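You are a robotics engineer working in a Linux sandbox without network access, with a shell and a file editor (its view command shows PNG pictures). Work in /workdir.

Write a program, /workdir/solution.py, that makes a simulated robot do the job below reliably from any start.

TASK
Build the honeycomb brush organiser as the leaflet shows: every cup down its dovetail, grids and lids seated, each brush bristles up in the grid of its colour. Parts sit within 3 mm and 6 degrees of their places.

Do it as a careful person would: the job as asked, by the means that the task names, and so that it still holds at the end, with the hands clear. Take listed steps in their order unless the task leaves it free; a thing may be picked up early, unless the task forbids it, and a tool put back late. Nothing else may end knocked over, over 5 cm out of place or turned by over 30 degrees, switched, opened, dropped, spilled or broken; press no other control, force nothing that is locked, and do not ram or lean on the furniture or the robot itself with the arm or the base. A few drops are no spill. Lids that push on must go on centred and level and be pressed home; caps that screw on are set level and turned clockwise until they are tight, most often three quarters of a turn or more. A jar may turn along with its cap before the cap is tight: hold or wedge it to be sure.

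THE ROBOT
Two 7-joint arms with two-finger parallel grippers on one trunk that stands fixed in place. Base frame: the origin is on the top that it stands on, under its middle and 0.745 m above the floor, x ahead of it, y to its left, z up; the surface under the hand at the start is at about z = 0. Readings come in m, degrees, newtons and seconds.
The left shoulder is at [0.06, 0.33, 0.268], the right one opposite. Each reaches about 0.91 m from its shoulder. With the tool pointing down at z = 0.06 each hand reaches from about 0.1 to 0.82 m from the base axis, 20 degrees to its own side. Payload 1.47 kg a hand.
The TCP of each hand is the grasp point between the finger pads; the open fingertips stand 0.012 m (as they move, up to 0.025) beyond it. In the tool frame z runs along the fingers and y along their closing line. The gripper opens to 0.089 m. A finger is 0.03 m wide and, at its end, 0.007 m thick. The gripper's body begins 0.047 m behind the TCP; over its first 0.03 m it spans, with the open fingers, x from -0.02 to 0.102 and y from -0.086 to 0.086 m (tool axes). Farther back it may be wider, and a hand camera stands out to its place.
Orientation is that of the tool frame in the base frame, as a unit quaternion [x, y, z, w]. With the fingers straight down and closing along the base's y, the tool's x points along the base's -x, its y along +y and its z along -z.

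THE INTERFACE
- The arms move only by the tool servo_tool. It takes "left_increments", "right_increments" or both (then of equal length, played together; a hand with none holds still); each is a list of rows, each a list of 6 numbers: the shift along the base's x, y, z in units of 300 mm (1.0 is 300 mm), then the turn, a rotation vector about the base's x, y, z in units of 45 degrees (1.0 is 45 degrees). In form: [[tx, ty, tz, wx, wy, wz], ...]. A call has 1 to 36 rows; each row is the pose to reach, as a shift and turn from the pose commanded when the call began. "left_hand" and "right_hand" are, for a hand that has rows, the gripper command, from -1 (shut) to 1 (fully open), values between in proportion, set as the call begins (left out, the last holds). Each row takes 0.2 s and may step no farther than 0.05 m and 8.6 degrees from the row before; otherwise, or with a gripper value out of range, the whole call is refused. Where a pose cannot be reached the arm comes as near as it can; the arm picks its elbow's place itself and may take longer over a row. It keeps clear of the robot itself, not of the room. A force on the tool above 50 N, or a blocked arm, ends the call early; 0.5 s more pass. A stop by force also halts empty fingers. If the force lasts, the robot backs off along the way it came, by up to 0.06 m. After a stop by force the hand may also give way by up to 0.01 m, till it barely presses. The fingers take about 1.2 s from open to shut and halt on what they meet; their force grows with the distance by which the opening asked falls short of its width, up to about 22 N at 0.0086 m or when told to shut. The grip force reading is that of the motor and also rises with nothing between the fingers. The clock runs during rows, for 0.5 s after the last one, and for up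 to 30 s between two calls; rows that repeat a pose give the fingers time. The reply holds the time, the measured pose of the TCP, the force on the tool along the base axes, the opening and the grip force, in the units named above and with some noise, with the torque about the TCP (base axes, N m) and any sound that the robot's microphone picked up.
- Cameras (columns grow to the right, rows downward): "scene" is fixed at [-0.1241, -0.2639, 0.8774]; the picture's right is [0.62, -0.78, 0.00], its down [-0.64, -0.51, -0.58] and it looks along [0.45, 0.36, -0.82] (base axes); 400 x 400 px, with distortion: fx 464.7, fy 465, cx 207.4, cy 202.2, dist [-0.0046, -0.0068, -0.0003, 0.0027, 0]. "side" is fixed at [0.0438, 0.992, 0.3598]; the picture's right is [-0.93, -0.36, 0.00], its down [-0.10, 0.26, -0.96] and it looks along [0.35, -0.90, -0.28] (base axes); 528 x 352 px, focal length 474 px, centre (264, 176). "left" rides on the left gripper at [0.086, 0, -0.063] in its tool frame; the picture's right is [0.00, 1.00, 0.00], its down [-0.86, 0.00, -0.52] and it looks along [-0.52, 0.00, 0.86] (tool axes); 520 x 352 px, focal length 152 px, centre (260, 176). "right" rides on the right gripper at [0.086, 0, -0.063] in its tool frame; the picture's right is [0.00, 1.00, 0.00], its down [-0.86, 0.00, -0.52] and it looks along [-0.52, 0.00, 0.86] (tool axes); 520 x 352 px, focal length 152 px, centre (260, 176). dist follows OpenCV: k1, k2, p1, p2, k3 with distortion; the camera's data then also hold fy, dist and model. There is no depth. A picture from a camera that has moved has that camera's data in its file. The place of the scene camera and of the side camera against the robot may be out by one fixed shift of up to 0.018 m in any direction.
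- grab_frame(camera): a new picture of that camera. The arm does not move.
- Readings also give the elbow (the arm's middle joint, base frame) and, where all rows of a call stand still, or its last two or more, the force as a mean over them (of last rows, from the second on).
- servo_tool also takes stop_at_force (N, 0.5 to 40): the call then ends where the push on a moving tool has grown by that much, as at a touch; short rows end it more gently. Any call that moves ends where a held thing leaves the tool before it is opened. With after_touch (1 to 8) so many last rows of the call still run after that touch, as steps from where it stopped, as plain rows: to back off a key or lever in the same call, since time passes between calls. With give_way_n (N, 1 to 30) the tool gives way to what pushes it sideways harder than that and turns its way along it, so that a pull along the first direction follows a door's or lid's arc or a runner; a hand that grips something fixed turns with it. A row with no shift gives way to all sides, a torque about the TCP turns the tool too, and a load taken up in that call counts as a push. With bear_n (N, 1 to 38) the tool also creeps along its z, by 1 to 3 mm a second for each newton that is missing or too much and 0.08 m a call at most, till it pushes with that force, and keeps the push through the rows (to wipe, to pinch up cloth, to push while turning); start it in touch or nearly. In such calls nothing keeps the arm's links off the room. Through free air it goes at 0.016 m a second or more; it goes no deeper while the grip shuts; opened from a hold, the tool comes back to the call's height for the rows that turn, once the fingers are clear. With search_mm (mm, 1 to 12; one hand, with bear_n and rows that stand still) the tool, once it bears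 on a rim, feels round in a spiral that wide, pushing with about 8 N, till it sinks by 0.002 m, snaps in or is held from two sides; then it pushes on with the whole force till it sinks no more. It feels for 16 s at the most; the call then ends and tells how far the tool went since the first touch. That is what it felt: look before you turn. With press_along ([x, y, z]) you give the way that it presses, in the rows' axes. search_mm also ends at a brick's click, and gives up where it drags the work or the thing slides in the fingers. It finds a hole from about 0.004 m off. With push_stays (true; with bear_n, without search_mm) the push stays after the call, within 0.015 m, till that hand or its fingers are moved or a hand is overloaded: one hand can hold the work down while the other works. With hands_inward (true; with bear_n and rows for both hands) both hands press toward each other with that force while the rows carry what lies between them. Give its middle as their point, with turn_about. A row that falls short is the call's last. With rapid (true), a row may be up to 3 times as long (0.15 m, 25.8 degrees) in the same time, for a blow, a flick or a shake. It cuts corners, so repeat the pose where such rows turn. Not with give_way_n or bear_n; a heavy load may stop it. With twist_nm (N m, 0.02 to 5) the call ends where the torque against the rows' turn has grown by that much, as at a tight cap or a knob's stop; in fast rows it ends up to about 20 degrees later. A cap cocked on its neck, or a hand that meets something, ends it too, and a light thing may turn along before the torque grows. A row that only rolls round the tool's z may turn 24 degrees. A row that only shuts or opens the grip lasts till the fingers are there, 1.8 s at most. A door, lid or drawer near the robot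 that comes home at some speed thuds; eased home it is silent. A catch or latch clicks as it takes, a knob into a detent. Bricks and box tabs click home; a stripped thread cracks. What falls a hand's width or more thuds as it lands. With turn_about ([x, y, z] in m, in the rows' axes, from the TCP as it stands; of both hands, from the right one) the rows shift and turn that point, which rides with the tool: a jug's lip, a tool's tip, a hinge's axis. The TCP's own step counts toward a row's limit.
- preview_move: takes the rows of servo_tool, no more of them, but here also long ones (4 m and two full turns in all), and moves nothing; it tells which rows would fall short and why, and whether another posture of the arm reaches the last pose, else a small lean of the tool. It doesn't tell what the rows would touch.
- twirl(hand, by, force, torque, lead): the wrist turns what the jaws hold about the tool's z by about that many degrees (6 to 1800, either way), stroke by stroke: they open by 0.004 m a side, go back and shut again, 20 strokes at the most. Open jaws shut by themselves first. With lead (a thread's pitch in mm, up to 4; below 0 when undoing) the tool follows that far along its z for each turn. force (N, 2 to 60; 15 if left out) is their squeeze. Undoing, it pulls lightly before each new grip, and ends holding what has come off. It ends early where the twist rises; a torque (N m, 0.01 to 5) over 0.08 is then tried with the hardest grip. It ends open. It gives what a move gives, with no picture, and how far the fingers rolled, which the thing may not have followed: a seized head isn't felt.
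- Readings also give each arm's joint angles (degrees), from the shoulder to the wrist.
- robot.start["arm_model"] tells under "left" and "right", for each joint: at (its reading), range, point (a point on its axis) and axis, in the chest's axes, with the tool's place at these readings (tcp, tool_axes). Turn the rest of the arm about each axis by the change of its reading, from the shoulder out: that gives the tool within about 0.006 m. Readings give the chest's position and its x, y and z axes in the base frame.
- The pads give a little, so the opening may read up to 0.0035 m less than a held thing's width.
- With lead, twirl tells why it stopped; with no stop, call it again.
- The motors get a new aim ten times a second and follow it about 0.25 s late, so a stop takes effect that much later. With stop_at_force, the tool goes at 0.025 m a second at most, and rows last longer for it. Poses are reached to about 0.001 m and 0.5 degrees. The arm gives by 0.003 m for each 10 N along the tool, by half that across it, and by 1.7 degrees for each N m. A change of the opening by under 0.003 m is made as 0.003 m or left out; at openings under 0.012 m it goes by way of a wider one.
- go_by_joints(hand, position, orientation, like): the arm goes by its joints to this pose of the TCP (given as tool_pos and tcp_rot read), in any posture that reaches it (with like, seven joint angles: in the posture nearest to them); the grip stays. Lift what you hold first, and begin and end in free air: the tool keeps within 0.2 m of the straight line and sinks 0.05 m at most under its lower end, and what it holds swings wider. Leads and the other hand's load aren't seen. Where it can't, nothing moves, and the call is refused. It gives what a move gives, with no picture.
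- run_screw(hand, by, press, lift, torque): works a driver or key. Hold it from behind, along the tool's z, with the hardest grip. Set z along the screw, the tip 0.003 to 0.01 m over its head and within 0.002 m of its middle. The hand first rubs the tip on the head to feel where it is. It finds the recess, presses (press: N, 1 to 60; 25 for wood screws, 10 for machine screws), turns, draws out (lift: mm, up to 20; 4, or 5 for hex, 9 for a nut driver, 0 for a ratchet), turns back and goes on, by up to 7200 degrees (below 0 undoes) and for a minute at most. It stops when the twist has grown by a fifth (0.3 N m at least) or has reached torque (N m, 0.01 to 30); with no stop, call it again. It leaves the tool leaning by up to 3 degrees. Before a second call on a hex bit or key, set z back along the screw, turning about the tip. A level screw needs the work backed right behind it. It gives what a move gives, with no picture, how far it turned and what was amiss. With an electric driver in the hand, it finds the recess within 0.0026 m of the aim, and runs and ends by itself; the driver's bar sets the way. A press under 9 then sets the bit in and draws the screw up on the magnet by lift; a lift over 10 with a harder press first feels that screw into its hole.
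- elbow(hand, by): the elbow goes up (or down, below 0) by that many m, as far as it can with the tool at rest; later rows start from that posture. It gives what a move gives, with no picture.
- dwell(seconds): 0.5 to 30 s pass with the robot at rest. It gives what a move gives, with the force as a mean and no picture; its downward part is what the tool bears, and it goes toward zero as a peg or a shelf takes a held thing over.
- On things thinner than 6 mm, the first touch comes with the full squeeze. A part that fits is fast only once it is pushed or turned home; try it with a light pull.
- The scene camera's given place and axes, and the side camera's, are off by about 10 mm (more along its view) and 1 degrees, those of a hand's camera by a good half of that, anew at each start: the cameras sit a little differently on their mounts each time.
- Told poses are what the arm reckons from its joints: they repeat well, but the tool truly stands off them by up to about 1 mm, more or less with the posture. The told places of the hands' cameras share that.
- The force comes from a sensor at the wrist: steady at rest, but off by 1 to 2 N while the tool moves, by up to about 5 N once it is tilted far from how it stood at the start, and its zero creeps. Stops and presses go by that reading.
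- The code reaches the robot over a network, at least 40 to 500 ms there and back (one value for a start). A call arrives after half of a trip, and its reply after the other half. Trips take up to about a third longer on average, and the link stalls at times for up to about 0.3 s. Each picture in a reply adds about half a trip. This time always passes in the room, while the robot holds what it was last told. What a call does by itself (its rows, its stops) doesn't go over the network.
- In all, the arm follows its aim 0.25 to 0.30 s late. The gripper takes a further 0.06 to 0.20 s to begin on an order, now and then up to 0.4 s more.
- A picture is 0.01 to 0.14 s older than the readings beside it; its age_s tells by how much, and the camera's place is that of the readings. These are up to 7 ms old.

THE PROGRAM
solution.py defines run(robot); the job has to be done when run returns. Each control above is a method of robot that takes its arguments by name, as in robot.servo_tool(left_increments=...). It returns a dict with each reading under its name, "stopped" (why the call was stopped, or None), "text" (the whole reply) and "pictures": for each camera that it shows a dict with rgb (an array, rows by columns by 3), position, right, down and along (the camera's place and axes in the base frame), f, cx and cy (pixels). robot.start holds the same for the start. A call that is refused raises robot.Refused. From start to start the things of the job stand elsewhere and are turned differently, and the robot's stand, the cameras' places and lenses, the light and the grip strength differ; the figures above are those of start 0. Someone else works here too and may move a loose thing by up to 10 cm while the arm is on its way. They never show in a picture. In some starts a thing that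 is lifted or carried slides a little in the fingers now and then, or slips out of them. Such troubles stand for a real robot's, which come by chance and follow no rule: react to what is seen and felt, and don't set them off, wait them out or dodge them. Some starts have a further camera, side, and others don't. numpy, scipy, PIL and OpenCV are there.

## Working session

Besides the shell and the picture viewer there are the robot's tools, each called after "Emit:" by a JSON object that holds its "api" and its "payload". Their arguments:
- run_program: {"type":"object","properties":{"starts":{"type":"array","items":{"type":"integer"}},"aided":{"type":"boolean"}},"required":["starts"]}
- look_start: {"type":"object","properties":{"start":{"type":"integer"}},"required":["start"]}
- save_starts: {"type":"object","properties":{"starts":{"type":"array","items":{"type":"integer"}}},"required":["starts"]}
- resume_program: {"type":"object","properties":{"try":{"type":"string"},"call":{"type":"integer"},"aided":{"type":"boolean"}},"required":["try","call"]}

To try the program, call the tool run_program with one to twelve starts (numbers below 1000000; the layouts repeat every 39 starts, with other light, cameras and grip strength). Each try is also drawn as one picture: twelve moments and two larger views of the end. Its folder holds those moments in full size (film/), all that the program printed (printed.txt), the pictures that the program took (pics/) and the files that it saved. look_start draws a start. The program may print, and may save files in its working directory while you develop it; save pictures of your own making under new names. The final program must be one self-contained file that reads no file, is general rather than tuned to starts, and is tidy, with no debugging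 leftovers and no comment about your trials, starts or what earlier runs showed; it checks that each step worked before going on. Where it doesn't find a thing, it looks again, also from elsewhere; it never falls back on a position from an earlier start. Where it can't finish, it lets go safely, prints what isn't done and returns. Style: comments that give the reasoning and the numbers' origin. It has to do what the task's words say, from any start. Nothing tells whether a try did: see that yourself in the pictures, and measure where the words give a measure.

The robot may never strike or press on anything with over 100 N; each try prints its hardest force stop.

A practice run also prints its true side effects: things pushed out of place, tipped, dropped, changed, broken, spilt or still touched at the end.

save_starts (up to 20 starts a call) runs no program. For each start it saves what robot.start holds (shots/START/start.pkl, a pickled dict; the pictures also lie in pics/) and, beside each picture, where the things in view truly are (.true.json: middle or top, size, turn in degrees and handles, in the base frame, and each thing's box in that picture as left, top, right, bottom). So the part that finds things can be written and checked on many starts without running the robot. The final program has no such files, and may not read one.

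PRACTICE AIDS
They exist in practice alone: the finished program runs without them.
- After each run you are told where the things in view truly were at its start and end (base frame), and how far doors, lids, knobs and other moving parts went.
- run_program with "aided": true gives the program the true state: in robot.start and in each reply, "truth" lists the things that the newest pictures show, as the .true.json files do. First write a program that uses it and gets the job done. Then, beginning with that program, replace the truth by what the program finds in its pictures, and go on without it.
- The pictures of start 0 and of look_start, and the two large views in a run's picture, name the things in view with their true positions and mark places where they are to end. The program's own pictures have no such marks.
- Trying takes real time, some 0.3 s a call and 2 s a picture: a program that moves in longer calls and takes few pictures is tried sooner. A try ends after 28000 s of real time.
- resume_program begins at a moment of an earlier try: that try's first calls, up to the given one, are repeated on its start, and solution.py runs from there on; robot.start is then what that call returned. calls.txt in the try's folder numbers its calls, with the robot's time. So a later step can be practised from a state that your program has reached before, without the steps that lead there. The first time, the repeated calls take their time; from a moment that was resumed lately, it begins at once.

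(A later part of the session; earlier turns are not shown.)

Emit:
{"api": "run_program", "payload": {"starts": [0,4,9,22], "aided": true}}

```text
start 0: the program ran to its end; ended at 61 s after 43 calls; force stops 0; side effects: none; picture: runs/006_start0/film.png
truly, at the start (base frame, m): honeycomb stand middle [0.273, 0.141, 0.036], turned -90.0 degrees; tall hexagon cup middle [0.22, 0.326, 0.051], turned -122.0 degrees; black brush grid middle [0.395, -0.012, 0.022], turned -156.0 degrees; black eye brush middle [0.365, -0.116, 0.088], turned -90.0 degrees; black eye brush middle [0.408, -0.161, 0.088], turned -90.0 degrees; black eye brush middle [0.365, -0.206, 0.088], turned -90.0 degrees; tall hexagon cup middle [0.359, 0.294, 0.05], turned -36.0 degrees; purple brush grid middle [0.317, -0.075, 0.022], turned -90.0 degrees; purple cheek brush middle [0.408, -0.116, 0.088], turned -90.0 degrees; purple cheek brush middle [0.365, -0.161, 0.088], turned -90.0 degrees; purple cheek brush middle [0.408, -0.206, 0.088], turned -90.0 degrees; medium hexagon cup middle [0.282, 0.434, 0.043], turned 4.0 degrees; hexagon lid middle [0.213, -0.001, 0.02], turned 67.0 degrees; medium hexagon cup middle [0.362, 0.446, 0.043], turned -88.0 degrees; hexagon lid middle [0.226, -0.13, 0.022], turned 59.0 degrees; low hexagon cup middle [0.239, 0.515, 0.032], turned 121.0 degrees
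truly, at the end (base frame, m): honeycomb stand middle [0.273, 0.141, 0.036], turned -90.0 degrees; tall hexagon cup middle [0.22, 0.326, 0.051], turned -122.0 degrees; black brush grid middle [0.395, -0.012, 0.022], turned -156.0 degrees; black eye brush middle [0.365, -0.116, 0.088], turned -90.0 degrees; black eye brush middle [0.408, -0.161, 0.088], turned -90.0 degrees; black eye brush middle [0.365, -0.206, 0.088], turned -90.0 degrees; tall hexagon cup middle [0.359, 0.294, 0.05], turned -36.0 degrees; purple brush grid middle [0.317, -0.075, 0.022], turned -90.0 degrees; purple cheek brush middle [0.408, -0.116, 0.088], turned -90.0 degrees; purple cheek brush middle [0.365, -0.161, 0.088], turned -90.0 degrees; purple cheek brush middle [0.408, -0.206, 0.088], turned -90.0 degrees; medium hexagon cup middle [0.282, 0.434, 0.043], turned 4.0 degrees; hexagon lid middle [0.213, -0.001, 0.02], turned 67.0 degrees; medium hexagon cup middle [0.362, 0.446, 0.043], turned -88.0 degrees; hexagon lid middle [0.226, -0.13, 0.022], turned 59.0 degrees; low hexagon cup middle [0.239, 0.515, 0.032], turned 121.0 degrees
calls 43 sim 61.0 real 94 cpu 1

start 4: the program ran to its end; ended at 69 s after 39 calls; force stops 0; side effects: none; picture: runs/006_start4/film.png
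truly, at the start (base frame, m): honeycomb stand middle [0.201, 0.187, 0.036], turned 173.0 degrees; tall hexagon cup middle [0.225, 0.357, 0.046], turned -91.0 degrees; black brush grid middle [0.382, 0.156, 0.014], turned 12.0 degrees; black eye brush middle [0.365, -0.066, 0.088], turned -90.0 degrees; black eye brush middle [0.408, -0.111, 0.088], turned -90.0 degrees; black eye brush middle [0.365, -0.156, 0.088], turned -90.0 degrees; tall hexagon cup middle [0.409, 0.308, 0.024], turned -173.0 degrees; purple brush grid middle [0.317, -0.025, 0.022], turned -90.0 degrees; purple cheek brush middle [0.408, -0.066, 0.088], turned -90.0 degrees; purple cheek brush middle [0.365, -0.111, 0.088], turned -90.0 degrees; purple cheek brush middle [0.408, -0.156, 0.088], turned -90.0 degrees; medium hexagon cup middle [0.228, 0.471, 0.04], turned -170.0 degrees; hexagon lid middle [0.157, 0.03, 0.014], turned 31.0 degrees; medium hexagon cup middle [0.409, 0.519, 0.043], turned 130.0 degrees; hexagon lid middle [0.25, -0.075, 0.022], turned -90.0 degrees; low hexagon cup middle [0.309, 0.589, 0.032], turned -29.0 degrees
truly, at the end (base frame, m): honeycomb stand middle [0.201, 0.187, 0.036], turned 173.0 degrees; tall hexagon cup middle [0.225, 0.357, 0.046], turned -91.0 degrees; black brush grid middle [0.382, 0.156, 0.014], turned 12.0 degrees; black eye brush middle [0.365, -0.066, 0.088], turned -90.0 degrees; black eye brush middle [0.408, -0.111, 0.088], turned -90.0 degrees; black eye brush middle [0.365, -0.156, 0.088], turned -90.0 degrees; tall hexagon cup middle [0.409, 0.308, 0.024], turned -173.0 degrees; purple brush grid middle [0.317, -0.025, 0.022], turned -90.0 degrees; purple cheek brush middle [0.408, -0.066, 0.088], turned -90.0 degrees;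 purple cheek brush middle [0.365, -0.111, 0.088], turned -90.0 degrees; purple cheek brush middle [0.408, -0.156, 0.088], turned -90.0 degrees; medium hexagon cup middle [0.228, 0.471, 0.04], turned -170.0 degrees; hexagon lid middle [0.157, 0.03, 0.014], turned 31.0 degrees; medium hexagon cup middle [0.409, 0.519, 0.043], turned 130.0 degrees; hexagon lid middle [0.25, -0.075, 0.022], turned -90.0 degrees; low hexagon cup middle [0.309, 0.589, 0.032], turned -29.0 degrees
   REFUSED go_by_joints it found no way there; nothing moved
the right arm cannot swing there: it found no way there; nothing moved
   REFUSED go_by_joints it found no way there; nothing moved
the right arm cannot swing there: it found no way there; nothing moved
   REFUSED go_by_joints it found no way there; nothing moved
the right arm cannot swing there: it found no way there; nothing moved
   REFUSED go_by_joints it found no way there; nothing moved
the right arm cannot swing there: it found no way there; nothing moved
calls 35 sim 68.7 real 98 cpu 1

start 9: the program crashed; ended at 51 s after 39 calls; force stops 1, the hardest at 73 N; side effects: none; picture: runs/006_start9/film.png
truly, at the start (base frame, m): honeycomb stand middle [0.211, 0.188, 0.036], turned -170.0 degrees; tall hexagon cup middle [0.223, 0.385, 0.054], turned -79.0 degrees; black brush grid middle [0.37, 0.008, 0.022], turned -27.0 degrees; black eye brush middle [0.365, -0.066, 0.088], turned -90.0 degrees; black eye brush middle [0.408, -0.111, 0.088], turned -90.0 degrees; black eye brush middle [0.365, -0.156, 0.088], turned -90.0 degrees; tall hexagon cup middle [0.476, 0.406, 0.043], turned -101.0 degrees; purple brush grid middle [0.37, 0.158, 0.014], turned 110.0 degrees; purple cheek brush middle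 [0.408, -0.066, 0.088], turned -90.0 degrees; purple cheek brush middle [0.365, -0.111, 0.088], turned -90.0 degrees; purple cheek brush middle [0.408, -0.156, 0.088], turned -90.0 degrees; medium hexagon cup middle [0.278, 0.475, 0.043], turned -96.0 degrees; hexagon lid middle [0.211, 0.016, 0.02], turned 119.0 degrees; medium hexagon cup middle [0.366, 0.484, 0.043], turned -177.0 degrees; hexagon lid middle [0.25, -0.075, 0.022], turned -90.0 degrees; low hexagon cup middle [0.238, 0.583, 0.032], turned 12.0 degrees
truly, at the end (base frame, m): honeycomb stand middle [0.211, 0.188, 0.036], turned -170.0 degrees; tall hexagon cup middle [0.223, 0.385, 0.054], turned -79.0 degrees; black brush grid middle [0.37, 0.008, 0.022], turned -27.0 degrees; black eye brush middle [0.365, -0.066, 0.088], turned -90.0 degrees; black eye brush middle [0.408, -0.111, 0.088], turned -90.0 degrees; black eye brush middle [0.365, -0.156, 0.088], turned -90.0 degrees; tall hexagon cup middle [0.476, 0.406, 0.043], turned -101.0 degrees; purple brush grid middle [0.37, 0.158, 0.014], turned 110.0 degrees; purple cheek brush middle [0.408, -0.066, 0.088], turned -90.0 degrees; purple cheek brush middle [0.365, -0.111, 0.088], turned -90.0 degrees; purple cheek brush middle [0.408, -0.156, 0.088], turned -90.0 degrees; medium hexagon cup middle [0.278, 0.475, 0.043], turned -96.0 degrees; hexagon lid middle [0.211, 0.016, 0.02], turned 119.0 degrees; medium hexagon cup middle [0.366, 0.484, 0.043], turned -177.0 degrees; hexagon lid middle [0.25, -0.075, 0.022], turned -90.0 degrees; low hexagon cup middle [0.238, 0.583, 0.032], turned 12.0 degrees
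   REFUSED go_by_joints it found no way there; nothing moved
the right arm cannot swing there: it found no way there; nothing moved
   REFUSED go_by_joints it found no way there; nothing moved
the right arm cannot swing there: it found no way there; nothing moved
   REFUSED go_by_joints it found no way there; nothing moved
the right arm cannot swing there: it found no way there; nothing moved
   REFUSED go_by_joints it found no way there; nothing moved
the right arm cannot swing there: it found no way there; nothing moved
   STOP 35 go_by_joints stopped (right hand): the force on the tool passed its limit at 73 N (the readings are from after the stop); the commanded pose is now the measured one
calls 35 sim 51.2 real 78 cpu 1
Traceback (most recent call last):
  File "solution.py", line 785, in run
    try: _run(rec)
         ~~~~^^^^^
  File "solution.py", line 760, in run
    p=(.25,.62,.33) if a is L else (.25,-.5,.33); go(a,hand_pose(p,inward(a,p,off)))
                                                  ~~^^^^^^^^^^^^^^^^^^^^^^^^^^^^^^^^
  File "solution.py", line 744, in go
    q=min(list(a.postures(T))[:1],key=lambda q:np.abs(q-a.joints).max()); a.swing(T,q)
                                                                          ~~~~~~~^^^^^
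  File "solution.py", line 734, in swing
    raise Setback("the %s arm was stopped in its swing" % self.name)
<run_path>.Setback: the right arm was stopped in its swing

start 22: the program ran to its end; ended at 68 s after 43 calls; force stops 0; side effects: none; picture: runs/006_start22/film.png
truly, at the start (base frame, m): honeycomb stand middle [0.364, 0.211, 0.036], turned 90.0 degrees; tall hexagon cup middle [0.345, 0.308, 0.034], turned -162.0 degrees; black brush grid middle [0.389, 0.017, 0.022], turned -9.0 degrees; black eye brush middle [0.365, -0.066, 0.088], turned -90.0 degrees; black eye brush middle [0.408, -0.111, 0.088], turned -90.0 degrees; black eye brush middle [0.365, -0.156, 0.088], turned -90.0 degrees; tall hexagon cup middle [0.388, 0.4, 0.054], turned -174.0 degrees; purple brush grid middle [0.314, 0.007, 0.022], turned -6.0 degrees; purple cheek brush middle [0.408, -0.066, 0.088], turned -90.0 degrees; purple cheek brush middle [0.365, -0.111, 0.088], turned -90.0 degrees; purple cheek brush middle [0.408, -0.156, 0.088], turned -90.0 degrees; medium hexagon cup middle [0.292, 0.571, 0.043], turned 111.0 degrees; hexagon lid middle [0.222, 0.0, 0.022], turned 4.0 degrees; medium hexagon cup middle [0.302, 0.486, 0.043], turned 77.0 degrees; hexagon lid middle [0.225, -0.082, 0.022], turned 73.0 degrees; low hexagon cup middle [0.208, 0.593, 0.029], turned -142.0 degrees
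truly, at the end (base frame, m): honeycomb stand middle [0.364, 0.211, 0.036], turned 90.0 degrees; tall hexagon cup middle [0.345, 0.308, 0.034], turned -162.0 degrees; black brush grid middle [0.389, 0.017, 0.022], turned -9.0 degrees; black eye brush middle [0.365, -0.066, 0.088], turned -90.0 degrees; black eye brush middle [0.408, -0.111, 0.088], turned -90.0 degrees; black eye brush middle [0.365, -0.156, 0.088], turned -90.0 degrees; tall hexagon cup middle [0.388, 0.4, 0.054], turned -174.0 degrees; purple brush grid middle [0.314, 0.007, 0.022], turned -6.0 degrees; purple cheek brush middle [0.408, -0.066, 0.088], turned -90.0 degrees; purple cheek brush middle [0.365, -0.111, 0.088], turned -90.0 degrees; purple cheek brush middle [0.408, -0.156, 0.088], turned -90.0 degrees; medium hexagon cup middle [0.292, 0.571, 0.043], turned 111.0 degrees; hexagon lid middle [0.222, 0.0, 0.022], turned 4.0 degrees; medium hexagon cup middle [0.302, 0.486, 0.043], turned 77.0 degrees; hexagon lid middle [0.225, -0.082, 0.022], turned 73.0 degrees; low hexagon cup middle [0.208, 0.593, 0.029], turned -142.0 degrees
calls 43 sim 68.3 real 102 cpu 1
```

```bash
cd /workdir; ls -la --time-style=full-iso runs/*/printed.txt
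```

```text
-rw-r--r-- 1 agent agent  6224 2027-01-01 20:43:11.854115390 +0000 runs/003_start0/printed.txt
-rw-r--r-- 1 agent agent  8610 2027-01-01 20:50:12.409474022 +0000 runs/004_start2/printed.txt
-rw-r--r-- 1 agent agent 13456 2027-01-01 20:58:48.221498681 +0000 runs/005_start2/printed.txt
-rw-r--r-- 1 agent agent    32 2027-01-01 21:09:02.717968894 +0000 runs/006_start0/printed.txt
-rw-r--r-- 1 agent agent    33 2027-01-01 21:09:12.225528512 +0000 runs/006_start22/printed.txt
-rw-r--r-- 1 agent agent   560 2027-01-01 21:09:07.753528298 +0000 runs/006_start4/printed.txt
-rw-r--r-- 1 agent agent  1655 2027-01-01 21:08:47.337527322 +0000 runs/006_start9/printed.txt
```

```bash
cd /workdir && ls && wc -l src/*.py tools/*.py && cat src/a_geometry.py src/b_shapes.py
```

```text
pics
runs
shots
solution.py
src
start0
tools
v
   95 src/a_geometry.py
  277 src/b_shapes.py
  235 src/c_vision.py
  133 src/d_arm.py
   61 tools/base.py
  115 tools/eng.py
   20 tools/m1.py
   21 tools/m2.py
   46 tools/m3.py
   29 tools/m4.py
   26 tools/rec.py
    7 tools/up.py
   16 tools/vp.py
   20 tools/x_survey.py
 1101 total
import itertools

import cv2
import numpy as np
from scipy import ndimage
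from scipy.spatial.transform import Rotation

# ----------------------------------------------------------------------------
# Poses: 4 x 4 matrices, lengths in metres, angles in degrees.
# ----------------------------------------------------------------------------
UP = np.array([0.0, 0.0, 1.0])


def wrap(angle, period=360.0):
    return (angle + period / 2) % period - period / 2


def unit(vector):
    return np.asarray(vector, float) / max(np.linalg.norm(vector), 1e-12)


def heading(angle):
    return np.array([np.cos(np.radians(angle)), np.sin(np.radians(angle)), 0.0])


def bearing(vector):
    return np.degrees(np.arctan2(vector[1], vector[0]))


def angle_between(a, b):
    return np.degrees(np.arccos(np.clip(unit(a) @ unit(b), -1, 1)))


def rotation(rotvec):
    return cv2.Rodrigues(np.radians(np.asarray(rotvec, float)))[0]


def rotvec_of(matrix):
    return Rotation.from_matrix(matrix[:3, :3]).as_rotvec(degrees=True)


def pose(place=(0, 0, 0), turn=None):
    matrix = np.eye(4)
    matrix[:3, 3] = place
    if turn is not None:
        matrix[:3, :3] = turn
    return matrix


def shift(x=0.0, y=0.0, z=0.0):
    return pose((x, y, z))


def spin(x=0.0, y=0.0, z=0.0):
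    return pose(turn=rotation((x, y, z)))


def nudge(six):
    """A small motion: three shifts in millimetres, then a rotation vector."""
    return pose(np.asarray(six[:3]) / 1000, rotation(six[3:6]))


def inverse(matrix):
    return pose(-matrix[:3, :3].T @ matrix[:3, 3], matrix[:3, :3].T)


def apply(matrix, points):
    return np.asarray(points) @ matrix[:3, :3].T + matrix[:3, 3]


def gap_between(a, b):
    """Distance and angle from one pose to another."""
    cosine = (np.trace(a[:3, :3].T @ b[:3, :3]) - 1) / 2
    return np.linalg.norm(a[:3, 3] - b[:3, 3]), np.degrees(np.arccos(np.clip(cosine, -1, 1)))


def turn_onto(a, b):
    """The shortest rotation that takes direction a to direction b."""
    axis = np.cross(a, b)
    if np.linalg.norm(axis) < 1e-9:
        axis = np.cross(a, [0.6, 0.8, 0.0] if abs(unit(a)[2]) > 0.5 else UP)
    return rotation(unit(axis) * angle_between(a, b))


def tilt_of(matrix):
    return angle_between(matrix[:3, 2], UP)


def yaw_of(matrix):
    """The heading of a thing's x axis once the thing is stood upright."""
    return bearing(turn_onto(matrix[:3, 2], UP) @ matrix[:3, 0])


def upright(place, yaw):
    return pose(place, rotation((0, 0, yaw)))


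# ----------------------------------------------------------------------------
# Shapes. The sizes are the kit's, measured on its parts. Every part has its
# origin in the middle of its foot and z upward; a cup has its rail on +x.
# ----------------------------------------------------------------------------
FLAT = 0.0255           # half the width across flats of cup, lid, grid and hub
MOUTH = 0.023           # the same inside a cup
CUP_HEIGHT = {"tall": 0.092, "medium": 0.070, "low": 0.048}
CUP_FLOOR = 0.003
PLATE_TOP, HUB_TOP = 0.012, 0.072
SEAT_RADIUS = 0.0529    # hub axis to cup axis, in the middle of the dovetail's 1.3 mm of play
PLUG, LID_TOP, KNOB_TOP = 0.009, 0.012, 0.027
KNOB_RADIUS = {"lid": 0.0075, "black grid": 0.006, "purple grid": 0.006}
HOLE_RING, HOLE_RADIUS = 0.0131, 0.0063
HOLE_ANGLES = (30, 150, 270)
BRUSH_LENGTH = 0.160
BRUSH_RADII = {"black brush": (0.0043, 0.0055), "purple brush": (0.005, 0.008)}  # handle, head
BOARD_TOP, RACK_TOP = 0.008, 0.050
CUPS, COVERS, BRUSHES = tuple(CUP_HEIGHT), tuple(KNOB_RADIUS), tuple(BRUSH_RADII)


def polygon(radius, corners, first=0.0):
    return np.array([heading(first + 360 * k / corners)[:2] for k in range(corners)]) * radius


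def hexagon(flat):
    return polygon(flat / np.cos(np.pi / 6), 6, 30)


def rectangle(x0, x1, y0, y1):
    return np.array([(x0, y0), (x1, y0), (x1, y1), (x0, y1)])


def turned(outline, angle):
    return np.asarray(outline) @ rotation((0, 0, angle))[:2, :2].T


def sides(outline):
    return zip(outline, np.roll(outline, -1, axis=0))


class Shape:
    """A thing as the program knows it.

    marks:  points on its edges, each with the edge's direction and a weight
    rods:   cones about z, whose outline depends on where they are seen from
    solids: convex bodies, as planes, that hide what lies behind them
    skin:   points on its surface that the hand has to keep clear of
    paint:  points on its surface that show its colour
    """

    def __init__(self):
        self.marks, self.rods, self.solids, self.skin, self.paint = [], [], [], [], []

    def line(self, a, b, count, weight=1.0):
        a, b = np.array(a, float), np.array(b, float)
        for share in (np.arange(count) + 0.75) / (count + 0.5):
            self.marks.append([*(a + (b - a) * share), *unit(b - a), weight])

    def ring(self, outline, z, count, weight=1.0):
        for a, b in sides(outline):
            self.line([*a, z], [*b, z], count, weight)

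    def circle(self, radius, z, count, weight=1.0, middle=(0, 0, 0)):
        for angle in np.arange(count) * 360 / count:
            self.marks.append([*(heading(angle) * radius + middle + UP * z), *heading(angle + 90), weight])

    def posts(self, outline, z0, z1, count, weight=1.0):
        for corner in outline:
            self.line([*corner, z0], [*corner, z1], count, weight)

    def solid(self, outline, z0, z1):
        planes = [[0, 0, 1, -z1], [0, 0, -1, z0]]
        for a, b in sides(np.asarray(outline, float)):
            normal = unit([b[1] - a[1], a[0] - b[0]])
            normal *= np.sign(normal @ (a - np.mean(outline, axis=0)))
            planes.append([*normal, 0, -normal @ a])
        self.solids.append(planes)

    def wall(self, outline, z0, z1, step=0.004):
        for a, b in sides(np.asarray(outline, float)):
            for point in np.linspace(a, b, int(np.linalg.norm(b - a) / step) + 1, endpoint=False):
                self.skin += [[*point, z] for z in np.linspace(z0, z1, int((z1 - z0) / step) + 2)]

    def done(self):
        most = max((len(planes) for planes in self.solids), default=1)
        self.solids = np.array([p + p[:1] * (most - len(p)) for p in self.solids], np.float32).reshape(-1, most, 4)
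        self.solids[..., 3] += 1e-4     # shrunk a hair, so that no edge is hidden by its own body
        self.marks = np.array(self.marks, float).reshape(-1, 7)
        self.skin = np.array(self.skin, float).reshape(-1, 3)
        self.paint = np.array(self.paint, float).reshape(-1, 3)
        cloud = np.vstack([self.skin, self.marks[:, :3]])
        self.middle = (cloud.min(axis=0) + cloud.max(axis=0)) / 2
        self.reach = np.linalg.norm(cloud - self.middle, axis=1).max()
        return self

    def edges(self, eye):
        """The marks, with those of the rods' outlines as seen from eye."""
        found = [self.marks]
        for r0, z0, r1, z1, count, weight in self.rods:
            share = ((np.arange(count) + 0.75) / (count + 0.5))[:, None]
            slope = (r1 - r0) / (z1 - z0)
            cosine = (r0 + slope * (eye[2] - z0)) / max(np.hypot(*eye[:2]), 1e-6)
            for side in (1, -1) if abs(cosine) < 0.95 else ():
                out = heading(bearing(eye) + side * np.degrees(np.arccos(cosine)))
                a, b = out * r0 + UP * z0, out * r1 + UP * z1
                found.append(np.hstack([a + (b - a) * share, np.tile([*unit(b - a), weight], (count, 1))]))
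        return np.vstack(found)

    def hides(self, eye, points):
        """Which lines of sight from eye to the points pass through the body."""
        planes = self.solids.transpose(1, 0, 2)
        start = (planes[..., :3] @ eye.astype(np.float32) + planes[..., 3])[..., None]
        end = planes[..., :3] @ points.T.astype(np.float32) + planes[..., 3:]
        with np.errstate(all="ignore"):
            crossing = start / (start - end)
        enters = np.where(start > 0, np.where(end > 0, 2, crossing), 0).max(axis=0)
        leaves = np.where((start <= 0) & (end > 0), crossing, 1).min(axis=0)
        return (enters < leaves).any(axis=0)


def stand_shape():
    """A round plate and a hollow hub, whose corner posts form six dovetail slots."""
    shape = Shape()
    bore, back, mouth, root = 0.0163, 0.0199, 0.0062, 0.0101
    corner = FLAT * np.tan(np.pi / 6)
    slot = np.array([(FLAT, -corner), (FLAT, -mouth), (back, -root), (back, root), (FLAT, mouth), (FLAT, corner)])
    shape.ring(hexagon(bore), HUB_TOP, 5)
    shape.ring(hexagon(bore), PLATE_TOP, 2, 0.3)
    shape.circle(0.09, PLATE_TOP - 0.001, 48, 0.3)
    shape.solid(polygon(0.088, 6), 0, PLATE_TOP - 0.002)
    for angle in range(0, 360, 60):
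        face = turned(slot, angle)
        for a, b, count in zip(face, face[1:], (2, 1, 4, 1, 2)):
            shape.line([*a, HUB_TOP], [*b, HUB_TOP], count, 1.0 if count != 2 else 0.6)
        shape.posts(face[[1, 4]], PLATE_TOP, HUB_TOP, 4, 0.6)
        shape.solid(turned(rectangle(bore, back, -0.0113, 0.0113), angle), PLATE_TOP, HUB_TOP)
        shape.solid(np.vstack([face[3:], turned(slot[1:3], angle + 60)]), PLATE_TOP, HUB_TOP)
    shape.wall(hexagon(FLAT), PLATE_TOP, HUB_TOP)
    shape.wall(hexagon(bore), HUB_TOP - 0.001, HUB_TOP)
    for radius in (0.09, 0.075, 0.06, 0.045):
        shape.wall(polygon(radius, 24), PLATE_TOP - 0.001, PLATE_TOP, 0.01)
    return shape.done()


RAIL = np.array([(FLAT, -0.0044), (0.0317, -0.0078), (0.0317, 0.0078), (FLAT, 0.0044)])
RAIL_TOP = 0.042


def add_rail(shape):
    for a, b, count in zip(RAIL, RAIL[1:], (1, 4, 1)):
        shape.line([*a, RAIL_TOP], [*b, RAIL_TOP], count)
    shape.posts(RAIL[1:3], 0.002, RAIL_TOP, 7)
    shape.solid(RAIL, 0.002, RAIL_TOP)
    shape.wall(RAIL, 0.0, RAIL_TOP)
    return shape


def cup_shape(height):
    """A cup's body, alike from all six sides. A 1.5 mm chamfer runs round its foot."""
    shape = Shape()
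    shape.ring(hexagon(FLAT), height, 5)
    shape.ring(hexagon(MOUTH), height, 5)
    shape.ring(hexagon(FLAT), 0.0015, 4, 0.6)
    shape.ring(hexagon(MOUTH), CUP_FLOOR, 3, 0.5)
    shape.posts(hexagon(FLAT), 0.0015, height, int(height / 0.009))
    for angle in range(0, 360, 60):
        # The walls overlap at the corners, so that no line of sight slips through a seam.
        wall = [(MOUTH, -0.0161), (FLAT, -0.0147), (FLAT, 0.0147), (MOUTH, 0.0161)]
        shape.solid(turned(wall, angle), 0.0015, height)
        for radius, share in itertools.product((MOUTH, FLAT), (0.25, 0.55, 0.85)):
            shape.paint.append(heading(angle) * radius + heading(angle + 90) * 0.006 + UP * height * share)
    shape.solid(hexagon(MOUTH + 0.001), 0, CUP_FLOOR)
    shape.wall(hexagon(FLAT), 0, height)
    return shape


def cover_shape(kind):
    """A lid or a grid: a plug, a plate and a round knob; a grid has three holes as well."""
    shape, knob = Shape(), KNOB_RADIUS[kind]
    shape.ring(hexagon(FLAT - 0.0002), LID_TOP, 6)
    shape.ring(hexagon(FLAT - 0.0002), PLUG, 2, 0.3)
    shape.ring(hexagon(0.021), 0, 3, 0.4)
    shape.circle(knob - 0.0003, KNOB_TOP - 0.0003, 12, 0.7)
    shape.circle(knob, LID_TOP, 10, 0.7)
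    shape.rods.append((knob, LID_TOP, knob, KNOB_TOP, 3, 0.7))
    for angle in HOLE_ANGLES if kind != "lid" else ():
        shape.circle(HOLE_RADIUS, LID_TOP, 10, 0.8, heading(angle) * HOLE_RING)
    shape.solid(hexagon(FLAT - 0.0002), PLUG, LID_TOP)
    shape.solid(hexagon(0.021), 0, PLUG)
    shape.solid(polygon(knob - 0.0004, 8), LID_TOP, KNOB_TOP - 0.0003)
    shape.wall(hexagon(FLAT), PLUG, LID_TOP)
    shape.wall(hexagon(0.015), LID_TOP - 0.001, LID_TOP)
    shape.wall(hexagon(0.022), 0, 0.001)
    shape.wall(polygon(knob, 10), LID_TOP, KNOB_TOP)
    shape.paint = [[*point, z] for point in polygon(0.0195, 6) for z in (0, LID_TOP)]
    shape.paint += [[*point, LID_TOP] for point in polygon(0.0235, 6, 30)]
    return shape.done()


FERRULE = (0.112, 0.136)


def brush_shape(kind):
    """A handle with a tapered end, a copper ferrule and an egg-shaped head."""
    shape, (handle, head) = Shape(), BRUSH_RADII[kind]
    profile = [(0.6 * handle, 0.002), (handle, 0.02), (handle, FERRULE[0]), (handle, FERRULE[1]),
               (head, 0.146), (0.9 * head, 0.153)]
    for ((r0, z0), (r1, z1)), count in zip(zip(profile, profile[1:]), (3, 12, 4, 2, 1)):
        shape.rods.append((r0, z0, r1, z1, count, 1.0))
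        shape.solid(polygon(min(r0, r1) * 0.98, 6), z0, z1)
        shape.wall(polygon(max(r0, r1), 8), z0, z1, 0.005)
    for z in FERRULE:
        shape.circle(handle, z, 10, 0.7)
    shape.wall(polygon(0.6 * head, 6), BRUSH_LENGTH - 0.001, BRUSH_LENGTH)
    shape.paint = [[*point, z] for point in polygon(handle, 6) for z in (0.06, 0.075, 0.09, 0.1)]
    return shape.done()


def prism_shape(outline, z0, z1, step=0.01):
    """A plain obstacle."""
    shape = Shape()
    shape.solid(outline, z0, z1)
    middle = np.mean(outline, axis=0)
    shape.wall(outline, z0, z1, step)
    for share in (0.7, 0.4, 0.1):
        shape.wall(middle + (outline - middle) * share, z1 - 0.001, z1, step)
    return shape.done()


SHAPES = {"stand": stand_shape()}
SHAPES.update({kind: add_rail(cup_shape(height)).done() for kind, height in CUP_HEIGHT.items()})
SHAPES.update({kind: cover_shape(kind) for kind in COVERS})
SHAPES.update({kind: brush_shape(kind) for kind in BRUSHES})
PLAIN_CUPS = {kind: cup_shape(height).done() for kind, height in CUP_HEIGHT.items()}
RAIL_ALONE = add_rail(Shape()).done()


# ----------------------------------------------------------------------------
# The gripper, in the tool frame.
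# ----------------------------------------------------------------------------
FULL_OPENING = 0.089
MOUNT = pose((0.086, 0, -0.063), spin(y=-31.2)[:3, :3] @ spin(z=90)[:3, :3])    # the hand camera as told


def fingertip(gap):
    """How far the tips stand beyond the TCP: they swing on 55 mm links, from 12 mm (open) to 25 mm."""
    return np.sqrt(0.055 ** 2 - (gap / 2 - 0.009) ** 2) - 0.030


def hand_boxes(gap):
    """The hand as boxes, each [low corner, high corner]. The first four are the fingers."""
    tip, y = fingertip(gap), gap / 2
    one_side = [[(-0.015, y, tip - 0.05), (0.015, y + 0.007, tip)],                      # pad
                [(-0.009, y + 0.007, tip - 0.05), (0.009, y + 0.013, tip - 0.009)],      # its backing
                [(-0.015, y + 0.002, -0.06), (0.015, y + 0.021, tip - 0.046)],           # inner link
                [(-0.009, y + 0.013, -0.06), (0.009, y + 0.034, tip - 0.040)],           # outer link
                [(-0.009, y + 0.030, -0.10), (0.009, y + 0.050, tip - 0.054)]]
    boxes = []
    for low, high in one_side:
        boxes += [[low, high], [(low[0], -high[1], low[2]), (high[0], -low[1], high[2])]]
    boxes += [[(-0.021, -0.05, -0.08), (0.021, 0.05, -0.047)],      # body, widening toward the wrist
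              [(-0.038, -0.05, -0.25), (0.038, 0.05, -0.075)],
              [(-0.060, -0.025, -0.13), (-0.030, 0.025, -0.075)],   # box on its back
              [(0.030, -0.008, -0.125), (0.095, 0.008, -0.065)],    # camera bracket
              [(0.068, -0.020, -0.090), (0.112, 0.020, -0.045)]]    # camera
    return np.array(boxes)


def hand_shape(gap):
    """What the hand hides from its own camera, with 1 mm to spare."""
    shape = Shape()
    for low, high in hand_boxes(gap)[:12] + np.array([-0.001, 0.001])[:, None]:
        shape.solid(rectangle(low[0], high[0], low[1], high[1]), low[2], high[2])
        shape.skin += [low, high]
    return shape.done()
```

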